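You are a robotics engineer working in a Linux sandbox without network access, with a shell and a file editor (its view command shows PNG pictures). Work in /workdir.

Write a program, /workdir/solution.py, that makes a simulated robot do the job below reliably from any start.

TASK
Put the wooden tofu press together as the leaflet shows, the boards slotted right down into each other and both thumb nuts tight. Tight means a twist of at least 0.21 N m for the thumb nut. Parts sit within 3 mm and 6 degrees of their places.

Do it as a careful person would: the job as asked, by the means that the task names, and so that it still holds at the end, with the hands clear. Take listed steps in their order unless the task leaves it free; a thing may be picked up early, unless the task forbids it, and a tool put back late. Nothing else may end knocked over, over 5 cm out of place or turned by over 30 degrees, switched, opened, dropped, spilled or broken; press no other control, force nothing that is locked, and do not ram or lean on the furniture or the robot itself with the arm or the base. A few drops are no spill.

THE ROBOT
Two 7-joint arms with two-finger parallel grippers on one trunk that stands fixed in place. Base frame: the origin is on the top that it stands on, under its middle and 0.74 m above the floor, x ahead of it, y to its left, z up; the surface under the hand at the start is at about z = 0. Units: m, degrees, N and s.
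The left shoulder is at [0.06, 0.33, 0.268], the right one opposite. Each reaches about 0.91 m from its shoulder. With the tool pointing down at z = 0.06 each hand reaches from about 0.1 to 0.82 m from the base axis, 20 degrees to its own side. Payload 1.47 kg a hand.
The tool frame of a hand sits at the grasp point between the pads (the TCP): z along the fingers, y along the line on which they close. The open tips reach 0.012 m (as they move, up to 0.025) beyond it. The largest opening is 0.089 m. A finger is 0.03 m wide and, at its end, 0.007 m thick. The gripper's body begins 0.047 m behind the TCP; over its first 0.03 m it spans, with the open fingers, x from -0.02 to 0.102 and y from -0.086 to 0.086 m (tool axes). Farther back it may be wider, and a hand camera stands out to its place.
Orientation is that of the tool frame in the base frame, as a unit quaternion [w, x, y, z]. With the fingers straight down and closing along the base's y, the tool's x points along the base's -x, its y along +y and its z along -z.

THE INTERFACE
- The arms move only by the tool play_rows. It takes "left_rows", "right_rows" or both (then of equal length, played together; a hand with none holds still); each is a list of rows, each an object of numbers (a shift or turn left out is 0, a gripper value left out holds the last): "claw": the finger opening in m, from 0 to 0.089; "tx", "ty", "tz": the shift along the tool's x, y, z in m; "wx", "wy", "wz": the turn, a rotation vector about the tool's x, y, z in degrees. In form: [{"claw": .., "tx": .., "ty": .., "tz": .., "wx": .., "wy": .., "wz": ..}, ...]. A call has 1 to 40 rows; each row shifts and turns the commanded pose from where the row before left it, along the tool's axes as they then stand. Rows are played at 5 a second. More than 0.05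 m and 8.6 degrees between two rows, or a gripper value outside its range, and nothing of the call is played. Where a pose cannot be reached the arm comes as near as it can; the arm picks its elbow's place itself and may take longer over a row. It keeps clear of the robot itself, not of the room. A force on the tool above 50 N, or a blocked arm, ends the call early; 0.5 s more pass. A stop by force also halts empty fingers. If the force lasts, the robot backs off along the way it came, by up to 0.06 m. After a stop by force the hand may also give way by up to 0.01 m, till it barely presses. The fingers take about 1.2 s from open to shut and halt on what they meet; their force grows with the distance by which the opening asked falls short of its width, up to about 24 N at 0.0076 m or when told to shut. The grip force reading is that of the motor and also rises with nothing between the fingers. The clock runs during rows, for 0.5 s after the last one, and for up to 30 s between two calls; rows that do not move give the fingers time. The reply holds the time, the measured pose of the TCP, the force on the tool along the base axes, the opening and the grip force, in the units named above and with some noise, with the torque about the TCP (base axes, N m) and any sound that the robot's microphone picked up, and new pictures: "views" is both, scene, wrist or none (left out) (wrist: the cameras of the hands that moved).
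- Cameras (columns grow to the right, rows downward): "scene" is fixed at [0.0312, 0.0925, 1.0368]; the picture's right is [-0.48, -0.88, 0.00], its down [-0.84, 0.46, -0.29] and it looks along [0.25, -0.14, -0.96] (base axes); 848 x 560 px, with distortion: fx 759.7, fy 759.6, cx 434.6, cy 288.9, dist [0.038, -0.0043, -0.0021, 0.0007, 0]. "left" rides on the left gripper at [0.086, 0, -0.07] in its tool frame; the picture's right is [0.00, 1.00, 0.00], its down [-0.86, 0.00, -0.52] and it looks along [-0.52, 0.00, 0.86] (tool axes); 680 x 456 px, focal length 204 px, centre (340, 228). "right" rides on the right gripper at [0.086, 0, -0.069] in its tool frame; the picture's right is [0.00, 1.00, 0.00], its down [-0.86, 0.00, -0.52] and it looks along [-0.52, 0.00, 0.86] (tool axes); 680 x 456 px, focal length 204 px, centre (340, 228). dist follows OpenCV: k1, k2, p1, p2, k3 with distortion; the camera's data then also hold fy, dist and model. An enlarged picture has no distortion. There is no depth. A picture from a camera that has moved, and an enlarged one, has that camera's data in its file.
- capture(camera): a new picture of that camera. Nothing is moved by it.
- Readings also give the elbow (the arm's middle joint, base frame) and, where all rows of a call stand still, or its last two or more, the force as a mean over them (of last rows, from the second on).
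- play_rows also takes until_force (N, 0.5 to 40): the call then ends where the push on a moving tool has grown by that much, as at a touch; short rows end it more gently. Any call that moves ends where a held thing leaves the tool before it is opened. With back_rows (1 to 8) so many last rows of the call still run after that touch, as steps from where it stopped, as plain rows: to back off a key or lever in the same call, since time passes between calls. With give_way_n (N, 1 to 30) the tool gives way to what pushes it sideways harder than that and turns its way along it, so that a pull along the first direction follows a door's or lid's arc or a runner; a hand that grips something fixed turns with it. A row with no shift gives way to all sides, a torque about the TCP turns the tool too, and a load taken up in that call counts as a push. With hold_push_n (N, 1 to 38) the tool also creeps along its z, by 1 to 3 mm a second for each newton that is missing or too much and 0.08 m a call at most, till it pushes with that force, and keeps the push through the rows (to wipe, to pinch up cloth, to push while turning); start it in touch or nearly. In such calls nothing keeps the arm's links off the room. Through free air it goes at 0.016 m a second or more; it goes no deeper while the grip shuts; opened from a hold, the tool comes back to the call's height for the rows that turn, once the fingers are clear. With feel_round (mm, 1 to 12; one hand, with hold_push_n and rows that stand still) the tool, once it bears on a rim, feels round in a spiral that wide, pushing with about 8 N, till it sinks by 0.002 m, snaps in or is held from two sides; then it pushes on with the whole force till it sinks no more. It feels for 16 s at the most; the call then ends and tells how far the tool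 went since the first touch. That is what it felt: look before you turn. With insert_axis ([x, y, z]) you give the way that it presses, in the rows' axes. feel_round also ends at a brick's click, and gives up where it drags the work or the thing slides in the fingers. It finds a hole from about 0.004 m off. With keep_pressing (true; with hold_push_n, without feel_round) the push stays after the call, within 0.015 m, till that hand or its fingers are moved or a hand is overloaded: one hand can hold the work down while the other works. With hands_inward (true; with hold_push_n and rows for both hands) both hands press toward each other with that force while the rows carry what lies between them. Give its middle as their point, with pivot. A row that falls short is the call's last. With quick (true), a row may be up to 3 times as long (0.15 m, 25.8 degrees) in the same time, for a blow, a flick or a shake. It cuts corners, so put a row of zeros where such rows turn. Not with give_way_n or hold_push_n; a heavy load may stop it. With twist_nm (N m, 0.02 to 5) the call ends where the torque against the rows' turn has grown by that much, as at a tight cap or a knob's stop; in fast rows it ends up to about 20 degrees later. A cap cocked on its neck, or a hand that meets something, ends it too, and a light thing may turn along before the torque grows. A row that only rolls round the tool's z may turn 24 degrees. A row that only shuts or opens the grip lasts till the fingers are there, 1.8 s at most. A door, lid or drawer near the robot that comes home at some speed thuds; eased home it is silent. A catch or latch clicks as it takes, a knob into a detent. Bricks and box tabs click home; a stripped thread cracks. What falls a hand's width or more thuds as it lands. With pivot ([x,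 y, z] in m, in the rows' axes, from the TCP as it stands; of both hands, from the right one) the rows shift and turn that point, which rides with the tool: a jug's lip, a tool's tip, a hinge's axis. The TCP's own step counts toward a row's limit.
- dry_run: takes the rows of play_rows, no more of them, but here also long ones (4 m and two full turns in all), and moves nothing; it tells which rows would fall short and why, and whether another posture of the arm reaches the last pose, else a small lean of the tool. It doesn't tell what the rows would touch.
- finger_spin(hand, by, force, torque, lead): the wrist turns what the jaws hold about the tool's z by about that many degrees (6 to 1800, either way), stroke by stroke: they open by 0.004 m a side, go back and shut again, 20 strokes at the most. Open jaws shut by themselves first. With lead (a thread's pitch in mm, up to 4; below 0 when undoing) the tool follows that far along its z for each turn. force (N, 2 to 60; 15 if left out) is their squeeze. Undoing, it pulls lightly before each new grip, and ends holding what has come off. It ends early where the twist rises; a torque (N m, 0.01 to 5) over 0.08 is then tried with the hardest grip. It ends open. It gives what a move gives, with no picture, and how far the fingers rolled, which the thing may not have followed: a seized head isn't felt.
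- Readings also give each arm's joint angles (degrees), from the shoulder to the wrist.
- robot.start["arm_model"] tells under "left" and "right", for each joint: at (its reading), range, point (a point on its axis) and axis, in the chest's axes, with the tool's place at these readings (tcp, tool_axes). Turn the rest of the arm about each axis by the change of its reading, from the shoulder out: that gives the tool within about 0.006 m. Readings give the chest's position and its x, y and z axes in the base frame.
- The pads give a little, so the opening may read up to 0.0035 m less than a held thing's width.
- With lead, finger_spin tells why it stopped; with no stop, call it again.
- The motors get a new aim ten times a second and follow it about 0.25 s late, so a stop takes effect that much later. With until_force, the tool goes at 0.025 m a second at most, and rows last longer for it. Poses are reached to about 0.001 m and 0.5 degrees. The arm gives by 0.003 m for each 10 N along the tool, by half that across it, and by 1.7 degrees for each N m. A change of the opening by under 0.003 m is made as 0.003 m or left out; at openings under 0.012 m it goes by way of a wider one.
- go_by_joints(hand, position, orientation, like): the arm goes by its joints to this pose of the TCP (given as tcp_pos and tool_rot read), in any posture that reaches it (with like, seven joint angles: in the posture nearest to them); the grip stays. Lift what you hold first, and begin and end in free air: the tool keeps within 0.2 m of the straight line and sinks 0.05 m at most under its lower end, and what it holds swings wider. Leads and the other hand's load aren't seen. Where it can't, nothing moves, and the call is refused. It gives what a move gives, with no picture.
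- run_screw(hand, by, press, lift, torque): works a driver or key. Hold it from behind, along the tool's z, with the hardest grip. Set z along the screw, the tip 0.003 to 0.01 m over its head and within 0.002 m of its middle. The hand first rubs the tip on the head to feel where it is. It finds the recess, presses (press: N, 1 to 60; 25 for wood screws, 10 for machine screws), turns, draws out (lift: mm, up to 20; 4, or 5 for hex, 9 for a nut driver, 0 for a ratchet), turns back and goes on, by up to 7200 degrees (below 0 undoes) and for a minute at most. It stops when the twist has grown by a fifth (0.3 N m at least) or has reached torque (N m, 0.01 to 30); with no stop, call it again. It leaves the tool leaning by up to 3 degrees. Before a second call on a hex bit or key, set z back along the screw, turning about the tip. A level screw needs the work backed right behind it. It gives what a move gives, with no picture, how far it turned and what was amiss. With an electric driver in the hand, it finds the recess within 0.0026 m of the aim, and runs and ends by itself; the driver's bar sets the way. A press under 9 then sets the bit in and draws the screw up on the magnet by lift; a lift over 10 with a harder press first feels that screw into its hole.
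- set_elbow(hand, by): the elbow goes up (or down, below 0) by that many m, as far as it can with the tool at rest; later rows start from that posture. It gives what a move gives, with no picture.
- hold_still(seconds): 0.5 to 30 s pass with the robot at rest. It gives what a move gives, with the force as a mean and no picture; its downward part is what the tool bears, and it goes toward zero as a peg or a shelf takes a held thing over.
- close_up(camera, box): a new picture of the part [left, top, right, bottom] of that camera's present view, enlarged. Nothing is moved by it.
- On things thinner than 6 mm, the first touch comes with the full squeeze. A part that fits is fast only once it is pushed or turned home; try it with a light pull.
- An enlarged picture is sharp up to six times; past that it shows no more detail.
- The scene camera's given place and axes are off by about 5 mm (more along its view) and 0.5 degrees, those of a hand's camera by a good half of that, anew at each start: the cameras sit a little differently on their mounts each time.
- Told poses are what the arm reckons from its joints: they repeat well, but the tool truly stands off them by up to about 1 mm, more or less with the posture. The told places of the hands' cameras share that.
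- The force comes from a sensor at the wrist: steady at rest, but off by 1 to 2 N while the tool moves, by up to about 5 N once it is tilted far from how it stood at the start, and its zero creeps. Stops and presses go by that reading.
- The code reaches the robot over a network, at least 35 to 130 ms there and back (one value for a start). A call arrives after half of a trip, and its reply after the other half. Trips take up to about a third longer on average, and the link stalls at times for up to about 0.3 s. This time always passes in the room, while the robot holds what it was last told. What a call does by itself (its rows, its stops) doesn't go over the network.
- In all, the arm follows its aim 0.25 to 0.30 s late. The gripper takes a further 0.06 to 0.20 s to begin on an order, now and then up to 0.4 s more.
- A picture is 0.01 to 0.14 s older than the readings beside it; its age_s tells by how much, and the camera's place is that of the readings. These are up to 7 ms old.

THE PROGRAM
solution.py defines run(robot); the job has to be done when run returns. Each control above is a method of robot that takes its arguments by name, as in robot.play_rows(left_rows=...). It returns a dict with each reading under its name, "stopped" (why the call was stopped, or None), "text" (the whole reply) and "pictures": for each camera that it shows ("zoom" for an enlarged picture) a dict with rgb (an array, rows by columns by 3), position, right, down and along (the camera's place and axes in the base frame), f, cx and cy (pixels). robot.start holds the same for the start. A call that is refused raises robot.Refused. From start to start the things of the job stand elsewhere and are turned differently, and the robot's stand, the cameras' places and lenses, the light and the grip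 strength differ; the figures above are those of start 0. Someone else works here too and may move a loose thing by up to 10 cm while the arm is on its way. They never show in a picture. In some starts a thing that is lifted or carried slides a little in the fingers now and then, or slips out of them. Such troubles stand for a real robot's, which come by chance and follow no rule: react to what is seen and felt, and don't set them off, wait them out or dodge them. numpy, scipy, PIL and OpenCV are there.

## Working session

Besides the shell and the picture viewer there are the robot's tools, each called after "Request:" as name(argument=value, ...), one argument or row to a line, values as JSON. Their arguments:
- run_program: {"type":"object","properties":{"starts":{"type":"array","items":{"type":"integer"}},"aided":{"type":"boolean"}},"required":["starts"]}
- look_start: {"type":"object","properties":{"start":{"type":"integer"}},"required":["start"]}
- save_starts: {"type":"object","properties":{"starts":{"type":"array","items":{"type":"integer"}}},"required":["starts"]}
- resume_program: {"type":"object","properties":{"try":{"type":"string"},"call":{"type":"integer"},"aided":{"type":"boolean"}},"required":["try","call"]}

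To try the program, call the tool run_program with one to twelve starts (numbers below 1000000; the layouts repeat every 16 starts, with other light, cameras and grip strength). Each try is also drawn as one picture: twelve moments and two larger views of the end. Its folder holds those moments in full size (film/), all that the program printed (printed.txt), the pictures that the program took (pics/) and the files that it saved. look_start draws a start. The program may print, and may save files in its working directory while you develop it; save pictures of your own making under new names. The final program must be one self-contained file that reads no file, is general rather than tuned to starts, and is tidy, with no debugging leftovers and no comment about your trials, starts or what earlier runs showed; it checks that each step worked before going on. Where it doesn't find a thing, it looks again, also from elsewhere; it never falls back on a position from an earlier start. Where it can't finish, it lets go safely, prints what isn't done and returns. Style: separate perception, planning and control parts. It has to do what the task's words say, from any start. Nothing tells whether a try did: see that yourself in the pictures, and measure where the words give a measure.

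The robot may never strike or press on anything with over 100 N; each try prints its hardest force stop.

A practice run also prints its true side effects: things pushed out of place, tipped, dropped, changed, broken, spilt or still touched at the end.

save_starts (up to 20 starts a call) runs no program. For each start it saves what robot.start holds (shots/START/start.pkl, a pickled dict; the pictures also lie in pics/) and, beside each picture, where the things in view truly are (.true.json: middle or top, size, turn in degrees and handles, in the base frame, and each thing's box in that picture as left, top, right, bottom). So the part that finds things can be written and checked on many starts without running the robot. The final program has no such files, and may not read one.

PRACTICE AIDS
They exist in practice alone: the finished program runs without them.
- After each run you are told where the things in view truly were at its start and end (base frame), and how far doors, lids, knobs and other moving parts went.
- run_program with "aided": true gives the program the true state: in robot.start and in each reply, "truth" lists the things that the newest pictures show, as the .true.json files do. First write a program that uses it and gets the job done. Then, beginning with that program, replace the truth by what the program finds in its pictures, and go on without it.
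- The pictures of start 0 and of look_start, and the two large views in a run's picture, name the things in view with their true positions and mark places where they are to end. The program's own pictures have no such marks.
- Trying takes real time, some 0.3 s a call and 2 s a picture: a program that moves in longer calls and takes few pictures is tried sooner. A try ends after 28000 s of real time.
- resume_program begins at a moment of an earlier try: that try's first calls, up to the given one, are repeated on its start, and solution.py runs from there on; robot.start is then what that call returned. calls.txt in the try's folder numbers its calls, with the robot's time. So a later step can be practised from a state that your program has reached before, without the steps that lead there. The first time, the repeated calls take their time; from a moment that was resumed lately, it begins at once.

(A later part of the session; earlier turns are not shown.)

View /workdir/pics/a.png

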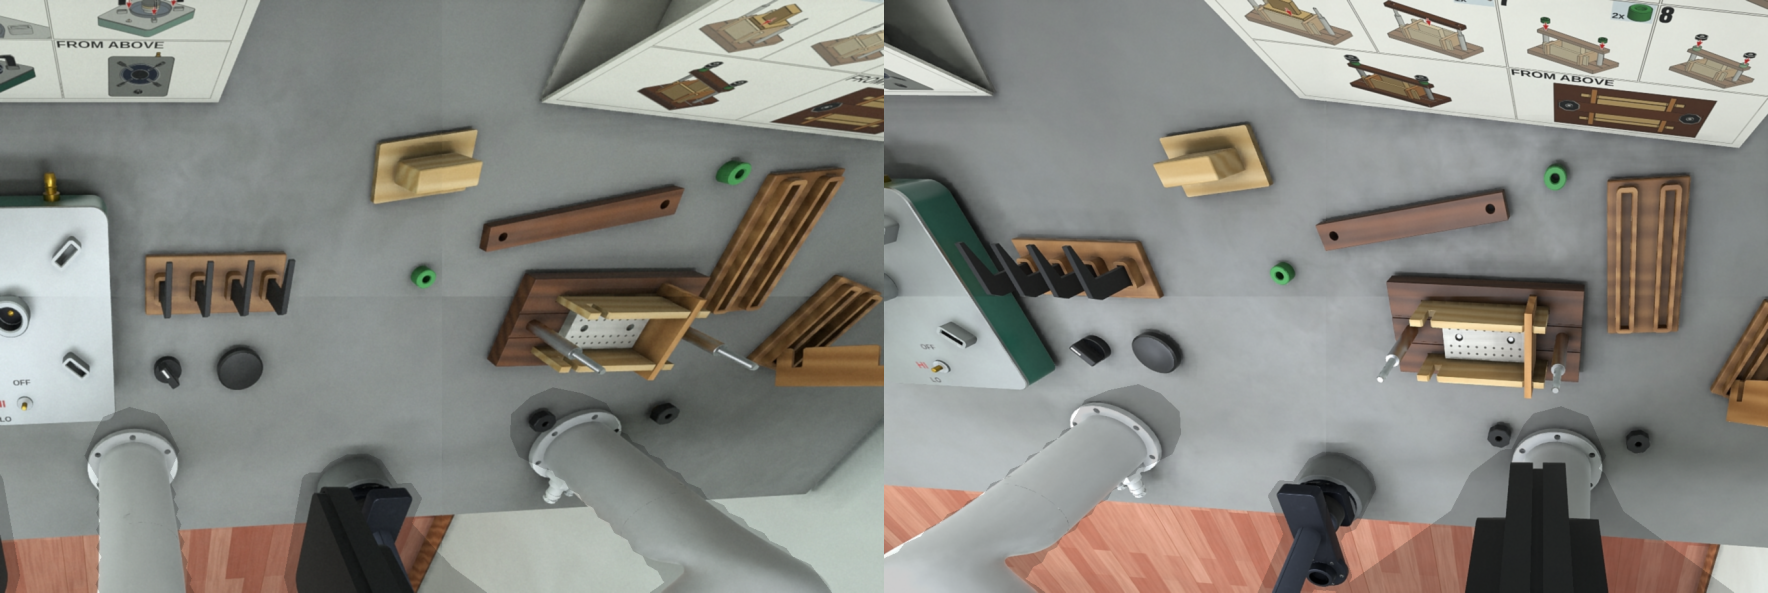

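```bash
cd /workdir; wc -l src/*; ls dev; cat src/00_head.py src/10_geometry.py src/20_shape.py
```

```text
    21 src/00_head.py
    92 src/10_geometry.py
   156 src/20_shape.py
   201 src/22_kit.py
   110 src/24_gripper.py
    71 src/30_view.py
   127 src/32_fit.py
   129 src/34_find.py
   142 src/38_world.py
    87 src/40_arm.py
    46 src/42_room.py
   333 src/44_plan.py
   191 src/50_hand.py
    56 src/52_crew.py
   295 src/54_handle.py
   106 src/60_job.py
  2163 total
L.py
R.py
S.py
W.py
build.py
c1.py
cal.pkl
collect6.py
dbg.py
e1.py
ed.py
k0.py
lib0.py
n.txt
plan_test.py
rect.py
slides.py
t.py
t2.py
t3.py
x1.py
x2.py
x3.py
"""Put the wooden tofu press together as its leaflet shows.

The file has five parts: geometry, the shapes of the kit and of the robot,
perception, planning, and control; the job that uses them comes last.
Lengths are in metres and angles in radians unless a name says otherwise.
"""
import copy
import functools
import itertools
from collections import Counter
from dataclasses import dataclass, field, replace

import cv2
import numpy as np
from scipy import ndimage
from scipy.sparse.csgraph import dijkstra
from scipy.spatial import ConvexHull
from scipy.spatial.transform import Rotation

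MM = 0.001
DEG = np.pi / 180
# =============================================================================
# Geometry: a pose is a 4 x 4 matrix
# =============================================================================


def pose(xyz=(0, 0, 0), turn=(0, 0, 0)):
    """The pose with that origin and that rotation vector or rotation matrix."""
    turn = np.asarray(turn, float)
    result = np.eye(4)
    result[:3, :3] = turn if turn.ndim == 2 else cv2.Rodrigues(turn)[0]
    result[:3, 3] = xyz
    return result


def squared_up(matrix):
    """The rotation matrix nearest to a rounded one."""
    return Rotation.from_matrix(matrix).as_matrix()


def flat(x, y, yaw, z=0.0):
    """An upright pose, turned by yaw about the vertical."""
    return pose((x, y, z), (0, 0, yaw))


def inverse(frame):
    back = frame[:3, :3].T
    return pose(-back @ frame[:3, 3], back)


def apply(frame, points):
    return np.asarray(points) @ frame[:3, :3].T + frame[:3, 3]


def shifted(frame, by):
    return pose(by) @ frame


def raised(frame, by):
    return shifted(frame, (0, 0, by))


def yaw_of(frame):
    return np.arctan2(frame[1, 0], frame[0, 0])


def tilt_of(frame):
    return np.arccos(np.clip(frame[2, 2], -1, 1))


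def turn_of(frame):
    return Rotation.from_matrix(frame[:3, :3]).as_rotvec()


def offset(start, end):
    """Shift and rotation vector from one pose to another, in the first one's axes."""
    step = inverse(start) @ end
    return np.r_[step[:3, 3], turn_of(step)]


def between(start, end, share):
    """The pose that lies that share of the way from one pose to another."""
    step = share * offset(start, end)
    return start @ pose(step[:3], step[3:])


def distance(a, b):
    return np.linalg.norm(a[:3, 3] - b[:3, 3])


def unit(vectors):
    vectors = np.asarray(vectors, float)
    return vectors / np.maximum(np.linalg.norm(vectors, axis=-1, keepdims=True), 1e-12)


def wrapped(angle, period=2 * np.pi):
    return (angle + period / 2) % period - period / 2


def circle(count, phase=0.0):
    """Unit vectors spread evenly round the z axis."""
    angles = phase + np.arange(count) * 2 * np.pi / count
    return np.c_[np.cos(angles), np.sin(angles), np.zeros(count)]


X_AXIS, Y_AXIS, Z_AXIS = np.eye(3)
SPHERE = unit([way for way in itertools.product((-1, 0, 1), repeat=3) if any(way)])
DOWN = pose(turn=np.diag([-1.0, 1.0, -1.0]))    # a tool that points straight down


def ways_round(place, count):
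    """The poses that look the same for a thing with that many ways round."""
    return [place @ flat(0, 0, k * 2 * np.pi / count) for k in range(count)]
# =============================================================================
# Shapes of the kit and of the robot
# =============================================================================


class Shape:
    """A rigid thing as convex solids, which hide and collide, and as edges, which are seen.

    An edge is kept as samples: a point on the axis of its rounding, its direction, the normals
    of the two faces that meet there, the rounding's radius, and a flag for a drum's flank.
    """

    FACETS = 12

    def __init__(self, spacing=2.5 * MM):
        self.spacing = spacing
        self.planes = np.zeros((0, self.FACETS + 2, 4))
        self.corners = []
        self.samples = np.zeros((0, 14))

    @classmethod
    def joined(cls, things):
        """One shape out of (shape, pose) pairs."""
        whole = cls()
        for shape, place in things:
            for planes, corners in zip(shape.planes, shape.corners):
                whole.solid(planes[:, :3] @ place[:3, :3].T, apply(place, corners))
            directions = [shape.samples[:, i:i + 3] @ place[:3, :3].T for i in (3, 6, 9)]
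            samples = np.hstack([apply(place, shape.samples[:, :3]), *directions, shape.samples[:, 12:]])
            whole.samples = np.r_[whole.samples, samples]
        return whole

    def solid(self, normals, corners):
        normals, corners = np.asarray(normals, float), np.asarray(corners, float)
        planes = np.c_[normals, (corners @ normals.T).max(0)]
        self.planes = np.r_[self.planes, np.resize(planes, (1, self.FACETS + 2, 4))]
        self.corners.append(corners)

    def block(self, low, high, frame=np.eye(4)):
        corners = apply(frame, list(itertools.product(*zip(low, high))))
        self.solid(np.r_[frame[:3, :3].T, -frame[:3, :3].T], corners)

    def drum(self, x, y, radius, low, high):
        sides = circle(self.FACETS)
        rim = radius * circle(self.FACETS, np.pi / self.FACETS)
        self.solid(np.r_[sides, [Z_AXIS, -Z_AXIS]], np.r_[rim + (x, y, low), rim + (x, y, high)])

    def wedge(self, outline, low, high):
        """The convex hull of an outline in y and z, drawn out along x."""
        hull = np.asarray(outline, float)[ConvexHull(outline).vertices]
        sides = unit(np.roll(hull, -1, 0) - hull)
        normals = np.c_[np.zeros(len(hull)), sides[:, 1], -sides[:, 0]]
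        self.solid(np.r_[normals, [X_AXIS, -X_AXIS]], [(x, *corner) for x in (low, high) for corner in hull])

    def _add(self, points, tangents, first, second, rounding=0.0, flank=0.0):
        columns = [np.broadcast_to(part, points.shape) for part in (points, tangents, first, second)]
        extra = np.tile((rounding, flank), (len(points), 1))
        self.samples = np.r_[self.samples, np.hstack(columns + [extra])]

    def _along(self, start, end):
        start, end = np.asarray(start, float), np.asarray(end, float)
        count = max(2, round(np.linalg.norm(end - start) / self.spacing))
        return start + np.outer(np.arange(1, count + 1) / (count + 1), end - start), unit(end - start)

    def edge(self, start, end, first, second, rounding=0.0):
        points, tangent = self._along(start, end)
        self._add(points - rounding * np.add(first, second), tangent, first, second, rounding)

    def flanks(self, x, y, radius, low, high):
        """The two outlines of an upright drum."""
        points, tangent = self._along((x, y, low), (x, y, high))
        for side in (-1, 1):
            self._add(points, tangent, X_AXIS, X_AXIS, radius, side)

    def ring(self, x, y, z, radius, count, facing=Z_AXIS):
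        spokes = circle(count)
        self._add(radius * spokes + (x, y, z), np.cross(Z_AXIS, spokes), facing, facing)

    def turned_edges(self, x, y, profile, lobes=0, lobe_depth=0.0):
        """The rims and flanks of a turned thing; its profile of (radius, z) runs anticlockwise."""
        profile = np.asarray(profile, float)
        faces = unit(np.diff(profile, axis=0))[:, ::-1] * (1, -1)
        for (radius, z), below, above in zip(profile[1:], faces, faces[1:]):
            spokes = circle(max(12, round(2 * np.pi * radius / self.spacing)))
            wave = lobes * np.arctan2(spokes[:, 1:2], spokes[:, :1])
            scale = 1 - lobe_depth / 2 * (1 + np.cos(wave))
            outward = unit(scale * spokes - lobes * lobe_depth / 2 * np.sin(wave) * np.cross(Z_AXIS, spokes))
            self._add(radius * scale * spokes + (x, y, z), np.cross(Z_AXIS, outward),
                      *(face[0] * outward + face[1] * Z_AXIS for face in (below, above)))
        for start, end in zip(profile, profile[1:]):
            if start[0] == end[0] and start[1] < end[1] and not lobes:
                self.flanks(x, y, start[0], start[1], end[1])

    def marking(self, outline, z):
        """The outline of a recess in a top face."""
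        for start, end in zip(outline, np.roll(outline, -1, 0)):
            self.edge((*start, z), (*end, z), Z_AXIS, Z_AXIS)

    def prism_edges(self, outline, low, high, axes=(0, 1, 2), rounding=0.0, ends=(-1, 1), walls=True):
        """The edges of an outline (anticlockwise, along axes[:2]) drawn out along axes[2]."""
        basis = np.eye(3)[list(axes)]
        corners = np.asarray(outline, float) @ basis[:2]
        sides = unit(np.roll(outline, -1, 0) - np.asarray(outline))
        normals = sides[:, ::-1] * (1, -1) @ basis[:2]
        for i, corner in enumerate(corners):
            following = corners[(i + 1) % len(corners)]
            for end in ends:
                level = basis[2] * (high if end > 0 else low)
                self.edge(corner + level, following + level, normals[i], end * basis[2], rounding)
            if walls:
                convex = sides[i - 1, 0] * sides[i, 1] > sides[i - 1, 1] * sides[i, 0]
                self.edge(corner + basis[2] * low, corner + basis[2] * high, normals[i - 1], normals[i],
                          rounding if convex else 0.0)

    def edges_from(self, eye):
        """Points and directions of the edges that face an eye, given in the shape's frame."""
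        axis, tangent, first, second = (self.samples[:, i:i + 3] for i in (0, 3, 6, 9))
        rounding, flank = self.samples[:, 12:13], self.samples[:, 13:]
        sight = unit(eye - axis)
        shown = np.c_[(first * sight).sum(1), (second * sight).sum(1)] > 0.02
        crease = unit(first + second)
        across = unit(np.cross(tangent, sight))
        across *= np.where(flank != 0, flank, np.sign((across * crease).sum(1, keepdims=True)))
        outward = np.where(shown.all(1, keepdims=True) & (flank == 0), crease, across)
        keep = shown.any(1) | (flank[:, 0] != 0)
        return (axis + rounding * outward)[keep], tangent[keep]

    def hides(self, eye, points, grow):
        """Which points lie behind the solids, grown by that much, as seen from the eye."""
        if not len(self.planes):
            return np.zeros(len(points), bool)
        normals, reach = self.planes[..., :3], self.planes[..., 3] + grow
        rate = np.einsum("kpi,ni->nkp", normals, points - eye)
        rate = np.where(np.abs(rate) < 1e-12, 1e-12, rate)
        meets = (reach - normals @ eye) / rate
        enters = np.where(rate < 0, meets, 0.0).max(2)
        leaves = np.where(rate > 0, meets, 1.0).min(2)
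        return (enters < leaves).any(1)

    @functools.cache
    def skin(self, spacing):
        """Points all over the surface of the solids, about that far apart."""
        points = []
        for corners in self.corners:
            for triangle in corners[ConvexHull(corners).simplices]:
                count = int(np.ptp(triangle, axis=0).max() / spacing * 1.5) + 1
                shares = np.mgrid[:count + 1, :count + 1].reshape(2, -1).T / count
                shares = shares[shares.sum(1) < 1 + 1e-9]
                points.append(triangle[0] + shares @ (triangle[1:] - triangle[0]))
        points = np.vstack(points)
        points = points[np.unique(np.rint(points / spacing), axis=0, return_index=True)[1]]
        return np.vstack([points, *self.corners])


def rectangle(length, width, x=0.0, y=0.0):
    return np.array([(-1, -1), (1, -1), (1, 1), (-1, 1)]) * (length / 2, width / 2) + (x, y)
```

```bash
cd /workdir; cat src/22_kit.py src/24_gripper.py src/30_view.py
```

```text
BASE_TOP = 22 * MM
POST_X = 88 * MM
POST_SHOULDER = 94.5 * MM
POST_TOP = 134.5 * MM
GROOVE_Y = 34 * MM       # where the long boards stand, and so where the short ones are slotted
CROSSING_X = 54 * MM     # where the short boards stand, and so where the long ones are slotted
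BOARD_THICKNESS = 8 * MM
RACK_FLOOR = 10 * MM
RACK_Y = 21 * MM


def slab_shape(length, width, height, rounding):
    shape = Shape()
    shape.block((-length / 2, -width / 2, 0), (length / 2, width / 2, height))
    shape.prism_edges(rectangle(length, width), 0, height, rounding=rounding)
    return shape


def base_shape():
    shape = slab_shape(220 * MM, 116 * MM, BASE_TOP, 0.2 * MM)
    for side in (-1, 1):
        shape.marking(rectangle(145.4 * MM, 9.3 * MM, y=side * GROOVE_Y), BASE_TOP)
        shape.drum(side * 30 * MM, 0, 4 * MM, BASE_TOP, 30 * MM)
        shape.ring(side * 30 * MM, 0, 30.7 * MM, 3 * MM, 12)
        x = side * POST_X
        shape.drum(x, 0, 7.4 * MM, BASE_TOP, POST_SHOULDER)
        shape.drum(x, 0, 4 * MM, POST_SHOULDER, POST_TOP - 0.5 * MM)
        shape.turned_edges(x, 0, [(7.4 * MM, BASE_TOP), (7.4 * MM, POST_SHOULDER), (4 * MM, POST_SHOULDER)])
        shape.turned_edges(x, 0, [(3.95 * MM, POST_SHOULDER), (3.95 * MM, POST_TOP - MM), (3 * MM, POST_TOP),
                                  (0, POST_TOP)])
    return shape


def plate_shape():
    shape = slab_shape(97 * MM, 57 * MM, 12 * MM, 0.5 * MM)
    for side in (-1, 1):
        shape.ring(side * 30 * MM, 0, 12 * MM, 4.6 * MM, 16)
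    return shape


def board_shape(length, height, slot_x, slots_up):
    end, inner, outer = length / 2, slot_x - 4.4 * MM, slot_x + 4.4 * MM
    floor, half, flare = height - 25.3 * MM, BOARD_THICKNESS / 2, 2 * MM
    right = [(end, 0), (end, height), (outer + flare, height), (outer, height - flare), (outer, floor),
             (inner, floor), (inner, height - flare), (inner - flare, height)]
    outline = np.array(right + [(-x, z) for x, z in reversed(right)])
    shape = Shape()
    shape.prism_edges(outline if slots_up else (outline * (1, -1) + (0, height))[::-1], -half, half,
                      axes=(0, 2, 1), rounding=0.2 * MM)
    low, high = (0, floor) if slots_up else (height - floor, height)
    shape.block((-end, -half, low), (end, half, high))
    for start, stop in ((-end, -outer - MM), (MM - inner, inner - MM), (outer + MM, end)):
        shape.block((start, -half, 0), (stop, half, height))
    return shape


def rack_shape(board_length):
    shape = slab_shape(board_length + 22 * MM, 80 * MM, RACK_FLOOR, 1.5 * MM)
    corner = np.array([board_length / 2 + 5 * MM, 9 * MM, 5 * MM])
    for side in (-1, 1):
        shape.block(-corner, corner, pose((0, side * RACK_Y, RACK_FLOOR + 5 * MM)))
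    return shape


def plunger_shape():
    shape = slab_shape(98 * MM, 57.7 * MM, 9.4 * MM, 0.5 * MM)
    shape.block((-30 * MM, -11 * MM, 9.4 * MM), (30 * MM, 11 * MM, 57.2 * MM))
    shape.prism_edges(rectangle(59.8 * MM, 22 * MM), 9.4 * MM, 57.2 * MM, rounding=0.7 * MM, ends=(1,))
    return shape


def bar_shape():
    shape = slab_shape(208 * MM, 28 * MM, 14 * MM, 0.7 * MM)
    for side in (-1, 1):
        shape.ring(side * POST_X, 0, 14 * MM, 4.6 * MM, 16)
    return shape


def collar_shape(radius, bore, height, lobes=0, lobe_depth=0.0):
    """A chamfered drum with a hole: a buffer or, with lobes, a thumb nut."""
    shape = Shape(1.2 * MM)
    shape.drum(0, 0, radius * (1 - lobe_depth), 0, height - MM)
    shape.turned_edges(0, 0, [(bore, 0), (radius - MM, 0), (radius, MM), (radius, height - MM),
                              (radius - MM, height), (bore + MM, height), (bore, height - MM), (bore, 0)],
                       lobes, lobe_depth)
    return shape


def leaflet_shape():
    """A card that leans back on a stand; its face looks along -y."""
    shape = Shape(8 * MM)
    half, foot, top, height = 0.211, -0.097, 0.055, 0.267
    shape.wedge([(foot, 0), (-foot, 0), (-foot, height), (top, height)], -half, half)
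    card = np.array([(-half, foot, 0), (half, foot, 0), (half, top, height), (-half, top, height)])
    facing = unit((0, -height, top - foot))
    for start, end in zip(card, np.roll(card, -1, 0)):
        shape.edge(start, end, facing, facing)
    return shape


@dataclass(frozen=True, eq=False)
class Hold:
    """How a resting part is gripped from above, across the y of a frame at the middle of its foot."""
    width: float
    tip_level: float                # how high above the foot the finger tips end
    span: tuple = (0, 0)            # from and to how far off the middle
    lean: float = 30 * DEG          # how far the hand may lean along x
    rest: np.ndarray = field(default_factory=pose)    # the part's pose in that frame
    cost: float = 0.0


def side_holds(thickness, height, span):
    """The holds on a slab that lies on one of its long sides."""
    rest = pose((0, height / 2, thickness / 2), (90 * DEG, 0, 0))
    return tuple(Hold(height, 2 * MM, span, 10 * DEG, way @ rest) for way in ways_round(pose(), 2))


@dataclass(frozen=True, eq=False)
class Kind:
    """A sort of thing. Its frame is at the middle of its foot."""
    name: str
    shape: Shape
    colour: str
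    turns: int = 2             # how many ways round it is the same
    holds: tuple = ()
    soft: bool = False

    @property
    def corners(self):
        return np.vstack(self.shape.corners)

    @property
    def round(self):
        return self.turns > 2

    @property
    def footprint(self):
        """Length, width and the y of the middle of what it is first known by: its slab, or a card's foot."""
        length, width, _ = np.ptp(self.shape.corners[0], axis=0)
        return (length, 0.012, 0.006 - width / 2) if self.turns == 1 else (length, width, 0.0)

    @property
    def slab(self):
        return 0.0 if self.turns == 1 else self.shape.corners[0][:, 2].max()

    def carrying(self, things):
        """This thing with others on it, given as (kind, pose) pairs in its frame."""
        shapes = [(self.shape, np.eye(4))] + [(kind.shape, place) for kind, place in things]
        return replace(self, shape=Shape.joined(shapes))


BASE = Kind("base", base_shape(), "dark")
PLATE = Kind("drain plate", plate_shape(), "white", 2, (Hold(57 * MM, 2.5 * MM, (0, 30 * MM)),))
LONG_BOARD = Kind("long board", board_shape(144 * MM, 60 * MM, CROSSING_X, True), "pale", 2,
                  (Hold(BOARD_THICKNESS, 35 * MM, (0, 25 * MM)),
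                   *side_holds(BOARD_THICKNESS, 60 * MM, (25 * MM, 35 * MM))))
SHORT_BOARD = Kind("short board", board_shape(104 * MM, 50 * MM, GROOVE_Y, False), "orange", 2,
                   (Hold(BOARD_THICKNESS, 25 * MM, (0, 40 * MM)), *side_holds(BOARD_THICKNESS, 50 * MM, (0, 20 * MM))))
PLUNGER = Kind("plunger", plunger_shape(), "pale", 2,
               (Hold(22 * MM, 41 * MM, (0, 10 * MM)), Hold(60 * MM, 14 * MM, (0, 0), 45 * DEG, flat(0, 0, 90 * DEG), 3)))
BAR = Kind("press bar", bar_shape(), "dark", 2,
           (Hold(28 * MM, 2.5 * MM, (0, 30 * MM)), *side_holds(28 * MM, 14 * MM, (30 * MM, 50 * MM))))
BUFFER = Kind("buffer", collar_shape(11 * MM, 4.6 * MM, 16 * MM), "green", 16, (Hold(22 * MM, 3 * MM, lean=40 * DEG),),
              soft=True)
NUT = Kind("thumb nut", collar_shape(16 * MM, 4.35 * MM, 18 * MM, 8, 0.065), "black", 8,
           (Hold(31 * MM, 3 * MM, lean=40 * DEG),))
LEAFLET = Kind("leaflet", leaflet_shape(), "white", 1)
RACKS = {LONG_BOARD: Kind("long rack", rack_shape(144 * MM), "orange"),
         SHORT_BOARD: Kind("short rack", rack_shape(104 * MM), "orange")}
RACK_SLOTS = [pose((0, side * RACK_Y, RACK_FLOOR)) for side in (-1, 1)]


@dataclass(frozen=True, eq=False)
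class Step:
    """Setting a part down: on its seat in the base's frame or, out of the leaflet's steps, on the table."""
    kind: Kind
    seat: np.ndarray
    gates: tuple = (0.0,)      # the heights above the seat at which it enters something, the highest first
    push: float = 5.0          # newtons
    holds: tuple = ()          # a narrower choice than the part's own, where the seat asks for that
    entry: float = None        # it may be let go this far into its last gate, and is not drawn out again from there
    play: tuple = (0.7 * MM, 0.7 * MM)    # how far apart the tries lie, along its x and y
    screwed: bool = False


def both_sides(kind, x, y, z, yaw, *rest, **named):
    return [Step(kind, flat(side * x, side * y, yaw, z), *rest, **named) for side in (-1, 1)]


STEPS = [
    Step(PLATE, flat(0, 0, 0, BASE_TOP), (9 * MM,), 10.0),
    *both_sides(LONG_BOARD, 0, GROOVE_Y, 12 * MM, 0, (22 * MM, 10 * MM), 10.0),
    # Between a post and the long boards there is no room for a finger, so a short board is held by its end.
    *both_sides(SHORT_BOARD, CROSSING_X, 0, BASE_TOP, 90 * DEG, (50 * MM, 25 * MM), 4.0,
                (Hold(BOARD_THICKNESS, 22 * MM, (55.5 * MM, 55.5 * MM), 0.0),), 1.8 * MM, (3 * MM, MM)),
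    Step(PLUNGER, flat(0, 0, 0, 34 * MM), (38 * MM,), 8.0),
    Step(BAR, flat(0, 0, 0, POST_SHOULDER), (POST_TOP - POST_SHOULDER,), 10.0),
    *both_sides(BUFFER, POST_X, 0, POST_SHOULDER + 14 * MM, 0, (26 * MM,), 6.0),
    *both_sides(NUT, POST_X, 0, POST_SHOULDER + 30 * MM, 0, (10 * MM,), 4.0, (replace(NUT.holds[0], lean=0.0),),
                1 * MM, screwed=True),
]
FULL_OPENING = 0.089
FINGER_HALF_WIDTH = 0.015


def tip_reach(opening):
    """How far the finger tips reach beyond the tool's origin; they swing on 55 mm links."""
    return np.sqrt(0.055 ** 2 - (opening / 2 - 0.009) ** 2) - 0.030


@functools.cache
def gripper_shape(opening, with_camera=False):
    """The gripper in the tool's frame."""
    shape = Shape()
    shape.wedge([(k * y, z) for k in (-1, 1) for y, z in ((0.045, -0.047), (0.056, -0.07), (0.056, -0.15))],
                -0.022, 0.025)
    shape.wedge([(k * y, z) for k in (-1, 1) for y, z in ((0.02, -0.066), (0.04, -0.09), (0.04, -0.16))],
                -0.038, 0.038)
    shape.block((-0.057, -0.016, -0.125), (-0.03, 0.016, -0.081))
    shape.block((-0.013, -0.066, -0.178), (0.013, 0.066, -0.15))
    if with_camera:
        mount = pose((0.086, 0, -0.0695), (0, -31 * DEG, 0))
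        shape.block((-0.013, -0.013, -0.028), (0.013, 0.013, -0.001), mount)
        shape.block((-0.09, -0.006, -0.028), (-0.013, 0.006, -0.012), mount)
    pad, tip = opening / 2, tip_reach(opening)
    pivot, joint = np.array([0.035, -0.091]), np.array([pad + 0.026, tip - 0.061])
    along = unit(joint - pivot)
    out = along[::-1] * (1, -1)
    finger = np.array([(pad, tip), (pad + 0.0075, tip), (pad + 0.013, tip - 0.008), (pad, tip - 0.04),
                       (pad + 0.02, tip - 0.043)])
    links = np.array([(pad + 0.012, tip - 0.012), (pad + 0.002, tip - 0.04), (0.012, -0.07), pivot,
                      joint + 0.008 * along, pivot + 0.054 * along + 0.023 * out, pivot + 0.03 * out])
    for side in (-1, 1):
        shape.wedge(finger * (side, 1), -FINGER_HALF_WIDTH, FINGER_HALF_WIDTH)
        shape.wedge(links * (side, 1), -0.0125, 0.0125)
    return shape


def open_fingers_shape():
    """The edges of the open fingers that stand out in the hand's own camera."""
    shape, facing = Shape(0.7 * MM), (0.7, 0, -0.7)
    lines = np.array([((-11, 44.45, 10.59), (11, 44.45, 10.59)), ((-14.51, 44.45, 7), (-14.51, 44.45, -22)),
                      ((15, 52.08, 8), (15, 52.08, -6)), ((12, 55.27, -4), (12, 55.27, -20)),
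                      ((15, 46.8, 10.52), (15, 50.8, 10.52))]) * MM
    for side in (-1, 1):
        for start, end in lines * (1, side, 1):
            shape.edge(start, end, facing, facing)
    return shape


def link_balls():
    """Balls (x, y, z, radius) round the right arm in its zero posture, from its shoulder, and their links."""
    tubes = [
        (0, (0, 0, -290, 66), (0, 0, -290, 66)),
        (0, (0, 0, -230, 50), (0, 0, -120, 50)),
        (1, (0, 0, -90, 50), (0, 0, 0, 54)),
        (2, (0, 40, 0, 52), (0, 72, 0, 54)),
        (2, (0, 72, 30, 50), (0, 72, 105, 54)),
        (2, (0, 35, 105, 52), (0, 0, 105, 54)),
        (3, (0, 0, 140, 48), (0, 10, 230, 48)),
        (3, (25, 30, 270, 52), (52, 30, 293, 52)),
        (4, (52, 0, 293, 50), (52, -55, 293, 52)),
        (4, (25, -70, 335, 40), (-25, -60, 390, 48)),
        (4, (-25, -25, 385, 46), (-25, 0, 385, 48)),
        (5, (-25, 0, 420, 43), (-25, 0, 490, 43)),
        (5, (-25, -15, 520, 42), (-25, -62, 580, 38)),
        (5, (-25, -64, 610, 38), (-25, -62, 638, 39)),
        (6, (-25, -30, 635, 42), (-25, 8, 635, 42)),
        (6, (-52, 0, 655, 43), (-101, 0, 635, 43)),
        (6, (-101, 0, 660, 42), (-101, 0, 720, 42)),
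    ]
    balls, links = [], []
    for link, start, end in tubes:
        count = int(np.ceil(np.linalg.norm(np.subtract(end, start)) / 30)) + 1
        balls += list(np.linspace(start, end, count) * MM)
        links += [link] * count
    return np.array(balls), np.array(links)


LINK_BALLS, BALL_LINKS = link_balls()
HAND_BALLS = np.array([(0, 0, -110, 75), (0, -40, -40, 60), (0, 40, -40, 60), (80, 0, -90, 45)]) * MM


def mast_shape():
    """The robot's camera mast, which stands at the origin and leans back."""
    shape = Shape()
    shape.drum(0, 0, 0.053, 0, 0.06)
    shape.drum(0, 0, 0.042, 0.06, 0.09)
    shape.block((-0.11, -0.028, 0.09), (0.075, 0.028, 0.115))
    shape.block((-0.022, -0.02, 0), (0.022, 0.02, 1.0), pose((0, 0, 0.1), (0, -15 * DEG, 0)))
    return shape


def pedestal_shape():
    """The space round an arm's foot that the robot does not let a hand enter."""
    shape = Shape()
    shape.drum(0, 0, 0.068, 0, 0.17)
    return shape


def walls_shape(left, right):
    """The space round the work place in which walls may stand."""
    shape = Shape()
    shape.block((-1, left, -1), (1.5, left + 1, 2))
    shape.block((-1, right - 1, -1), (1.5, right, 2))
    shape.block((0.66, -2, -1), (1.5, 2, 2))
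    shape.block((-1.5, -2, -1), (-0.35, 2, 2))
    return shape


MAST = mast_shape()
# =============================================================================
# Perception
# =============================================================================


def told_frame(picture):
    axes = np.array([picture["right"], picture["down"], picture["along"]]).T
    return pose(picture["position"], squared_up(axes))


class View:
    """A picture and the place of its camera (x right, y down, z along the view)."""

    def __init__(self, picture, frame):
        self.frame = frame
        self.focal = float(picture["f"])
        self.centre = np.array([picture["cx"], picture["cy"]]) - 0.5
        self.rgb = cv2.GaussianBlur(np.asarray(picture["rgb"], np.float32), (0, 0), 0.7)
        self.size = np.array(self.rgb.shape[1::-1])
        self.covered = np.zeros(self.rgb.shape[:2], np.uint8)
        self.colours = {}    # see colours_of

    @property
    def eye(self):
        return self.frame[:3, 3]

    @property
    def logs(self):
        """The logarithms of the three colours."""
        return np.log(self.rgb + 10).transpose(2, 0, 1)

    def project(self, points):
        local = apply(inverse(self.frame), points)
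        return self.centre + self.focal * local[..., :2] / np.maximum(local[..., 2:], 1e-6)

    def on_level(self, pixels, height=0.0):
        """Where the lines of sight through these pixels meet a level plane."""
        rays = (np.asarray(pixels, float) - self.centre) / self.focal @ self.frame[:3, :2].T + self.frame[:3, 2]
        return self.eye + rays * (height - self.eye[2]) / np.minimum(rays[..., 2:], -1e-6)

    def without(self, things=(), balls=(), grow=2 * MM):
        """This view less the pixels that these (shape, pose) pairs and balls take up, grown by that much."""
        view = copy.copy(self)
        view.covered = self.covered.copy()
        hulls = [(apply(place, corners)[:, None] + grow * SPHERE).reshape(-1, 3)
                 for shape, place in things for corners in shape.corners]
        for points in hulls + [centre + (radius + grow) * SPHERE for *centre, radius in balls]:
            points = points[apply(inverse(self.frame), points)[:, 2] > 5 * MM]
            if len(points) > 2:
                pixels = np.clip(np.rint(self.project(points)), -20000, 20000).astype(np.int32)
                cv2.fillConvexPoly(view.covered, cv2.convexHull(pixels), 1)
        return view

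    def shows(self, pixels, border=3):
        inside = ((pixels >= border) & (pixels <= self.size - 1 - border)).all(-1)
        columns, rows = np.moveaxis(np.rint(np.where(inside[..., None], pixels, 0)).astype(int), -1, 0)
        return inside & (self.covered[rows, columns] == 0)

    @staticmethod
    def sample(image, pixels):
        pixels = np.asarray(pixels, np.float32)
        return cv2.remap(image, pixels[..., 0], pixels[..., 1], cv2.INTER_LINEAR, borderMode=cv2.BORDER_REPLICATE)

    def contrast_across(self, pixels, normals, reach):
        """Colour steps, relative to the brightness, at whole pixels along each normal."""
        steps = np.arange(-reach - 1, reach + 2)
        lines = pixels[:, None] + steps[:, None] * normals[:, None]
        aside = normals[:, None, ::-1] * (1, -1)
        colours = sum(self.sample(self.rgb, lines + k * aside) for k in (-1.5, 0, 1.5)) / 3
        rise = np.linalg.norm(colours[:, 2:] - colours[:, :-2], axis=2)
        return rise, rise / (colours[:, 1:-1].mean(2) + 40)
```

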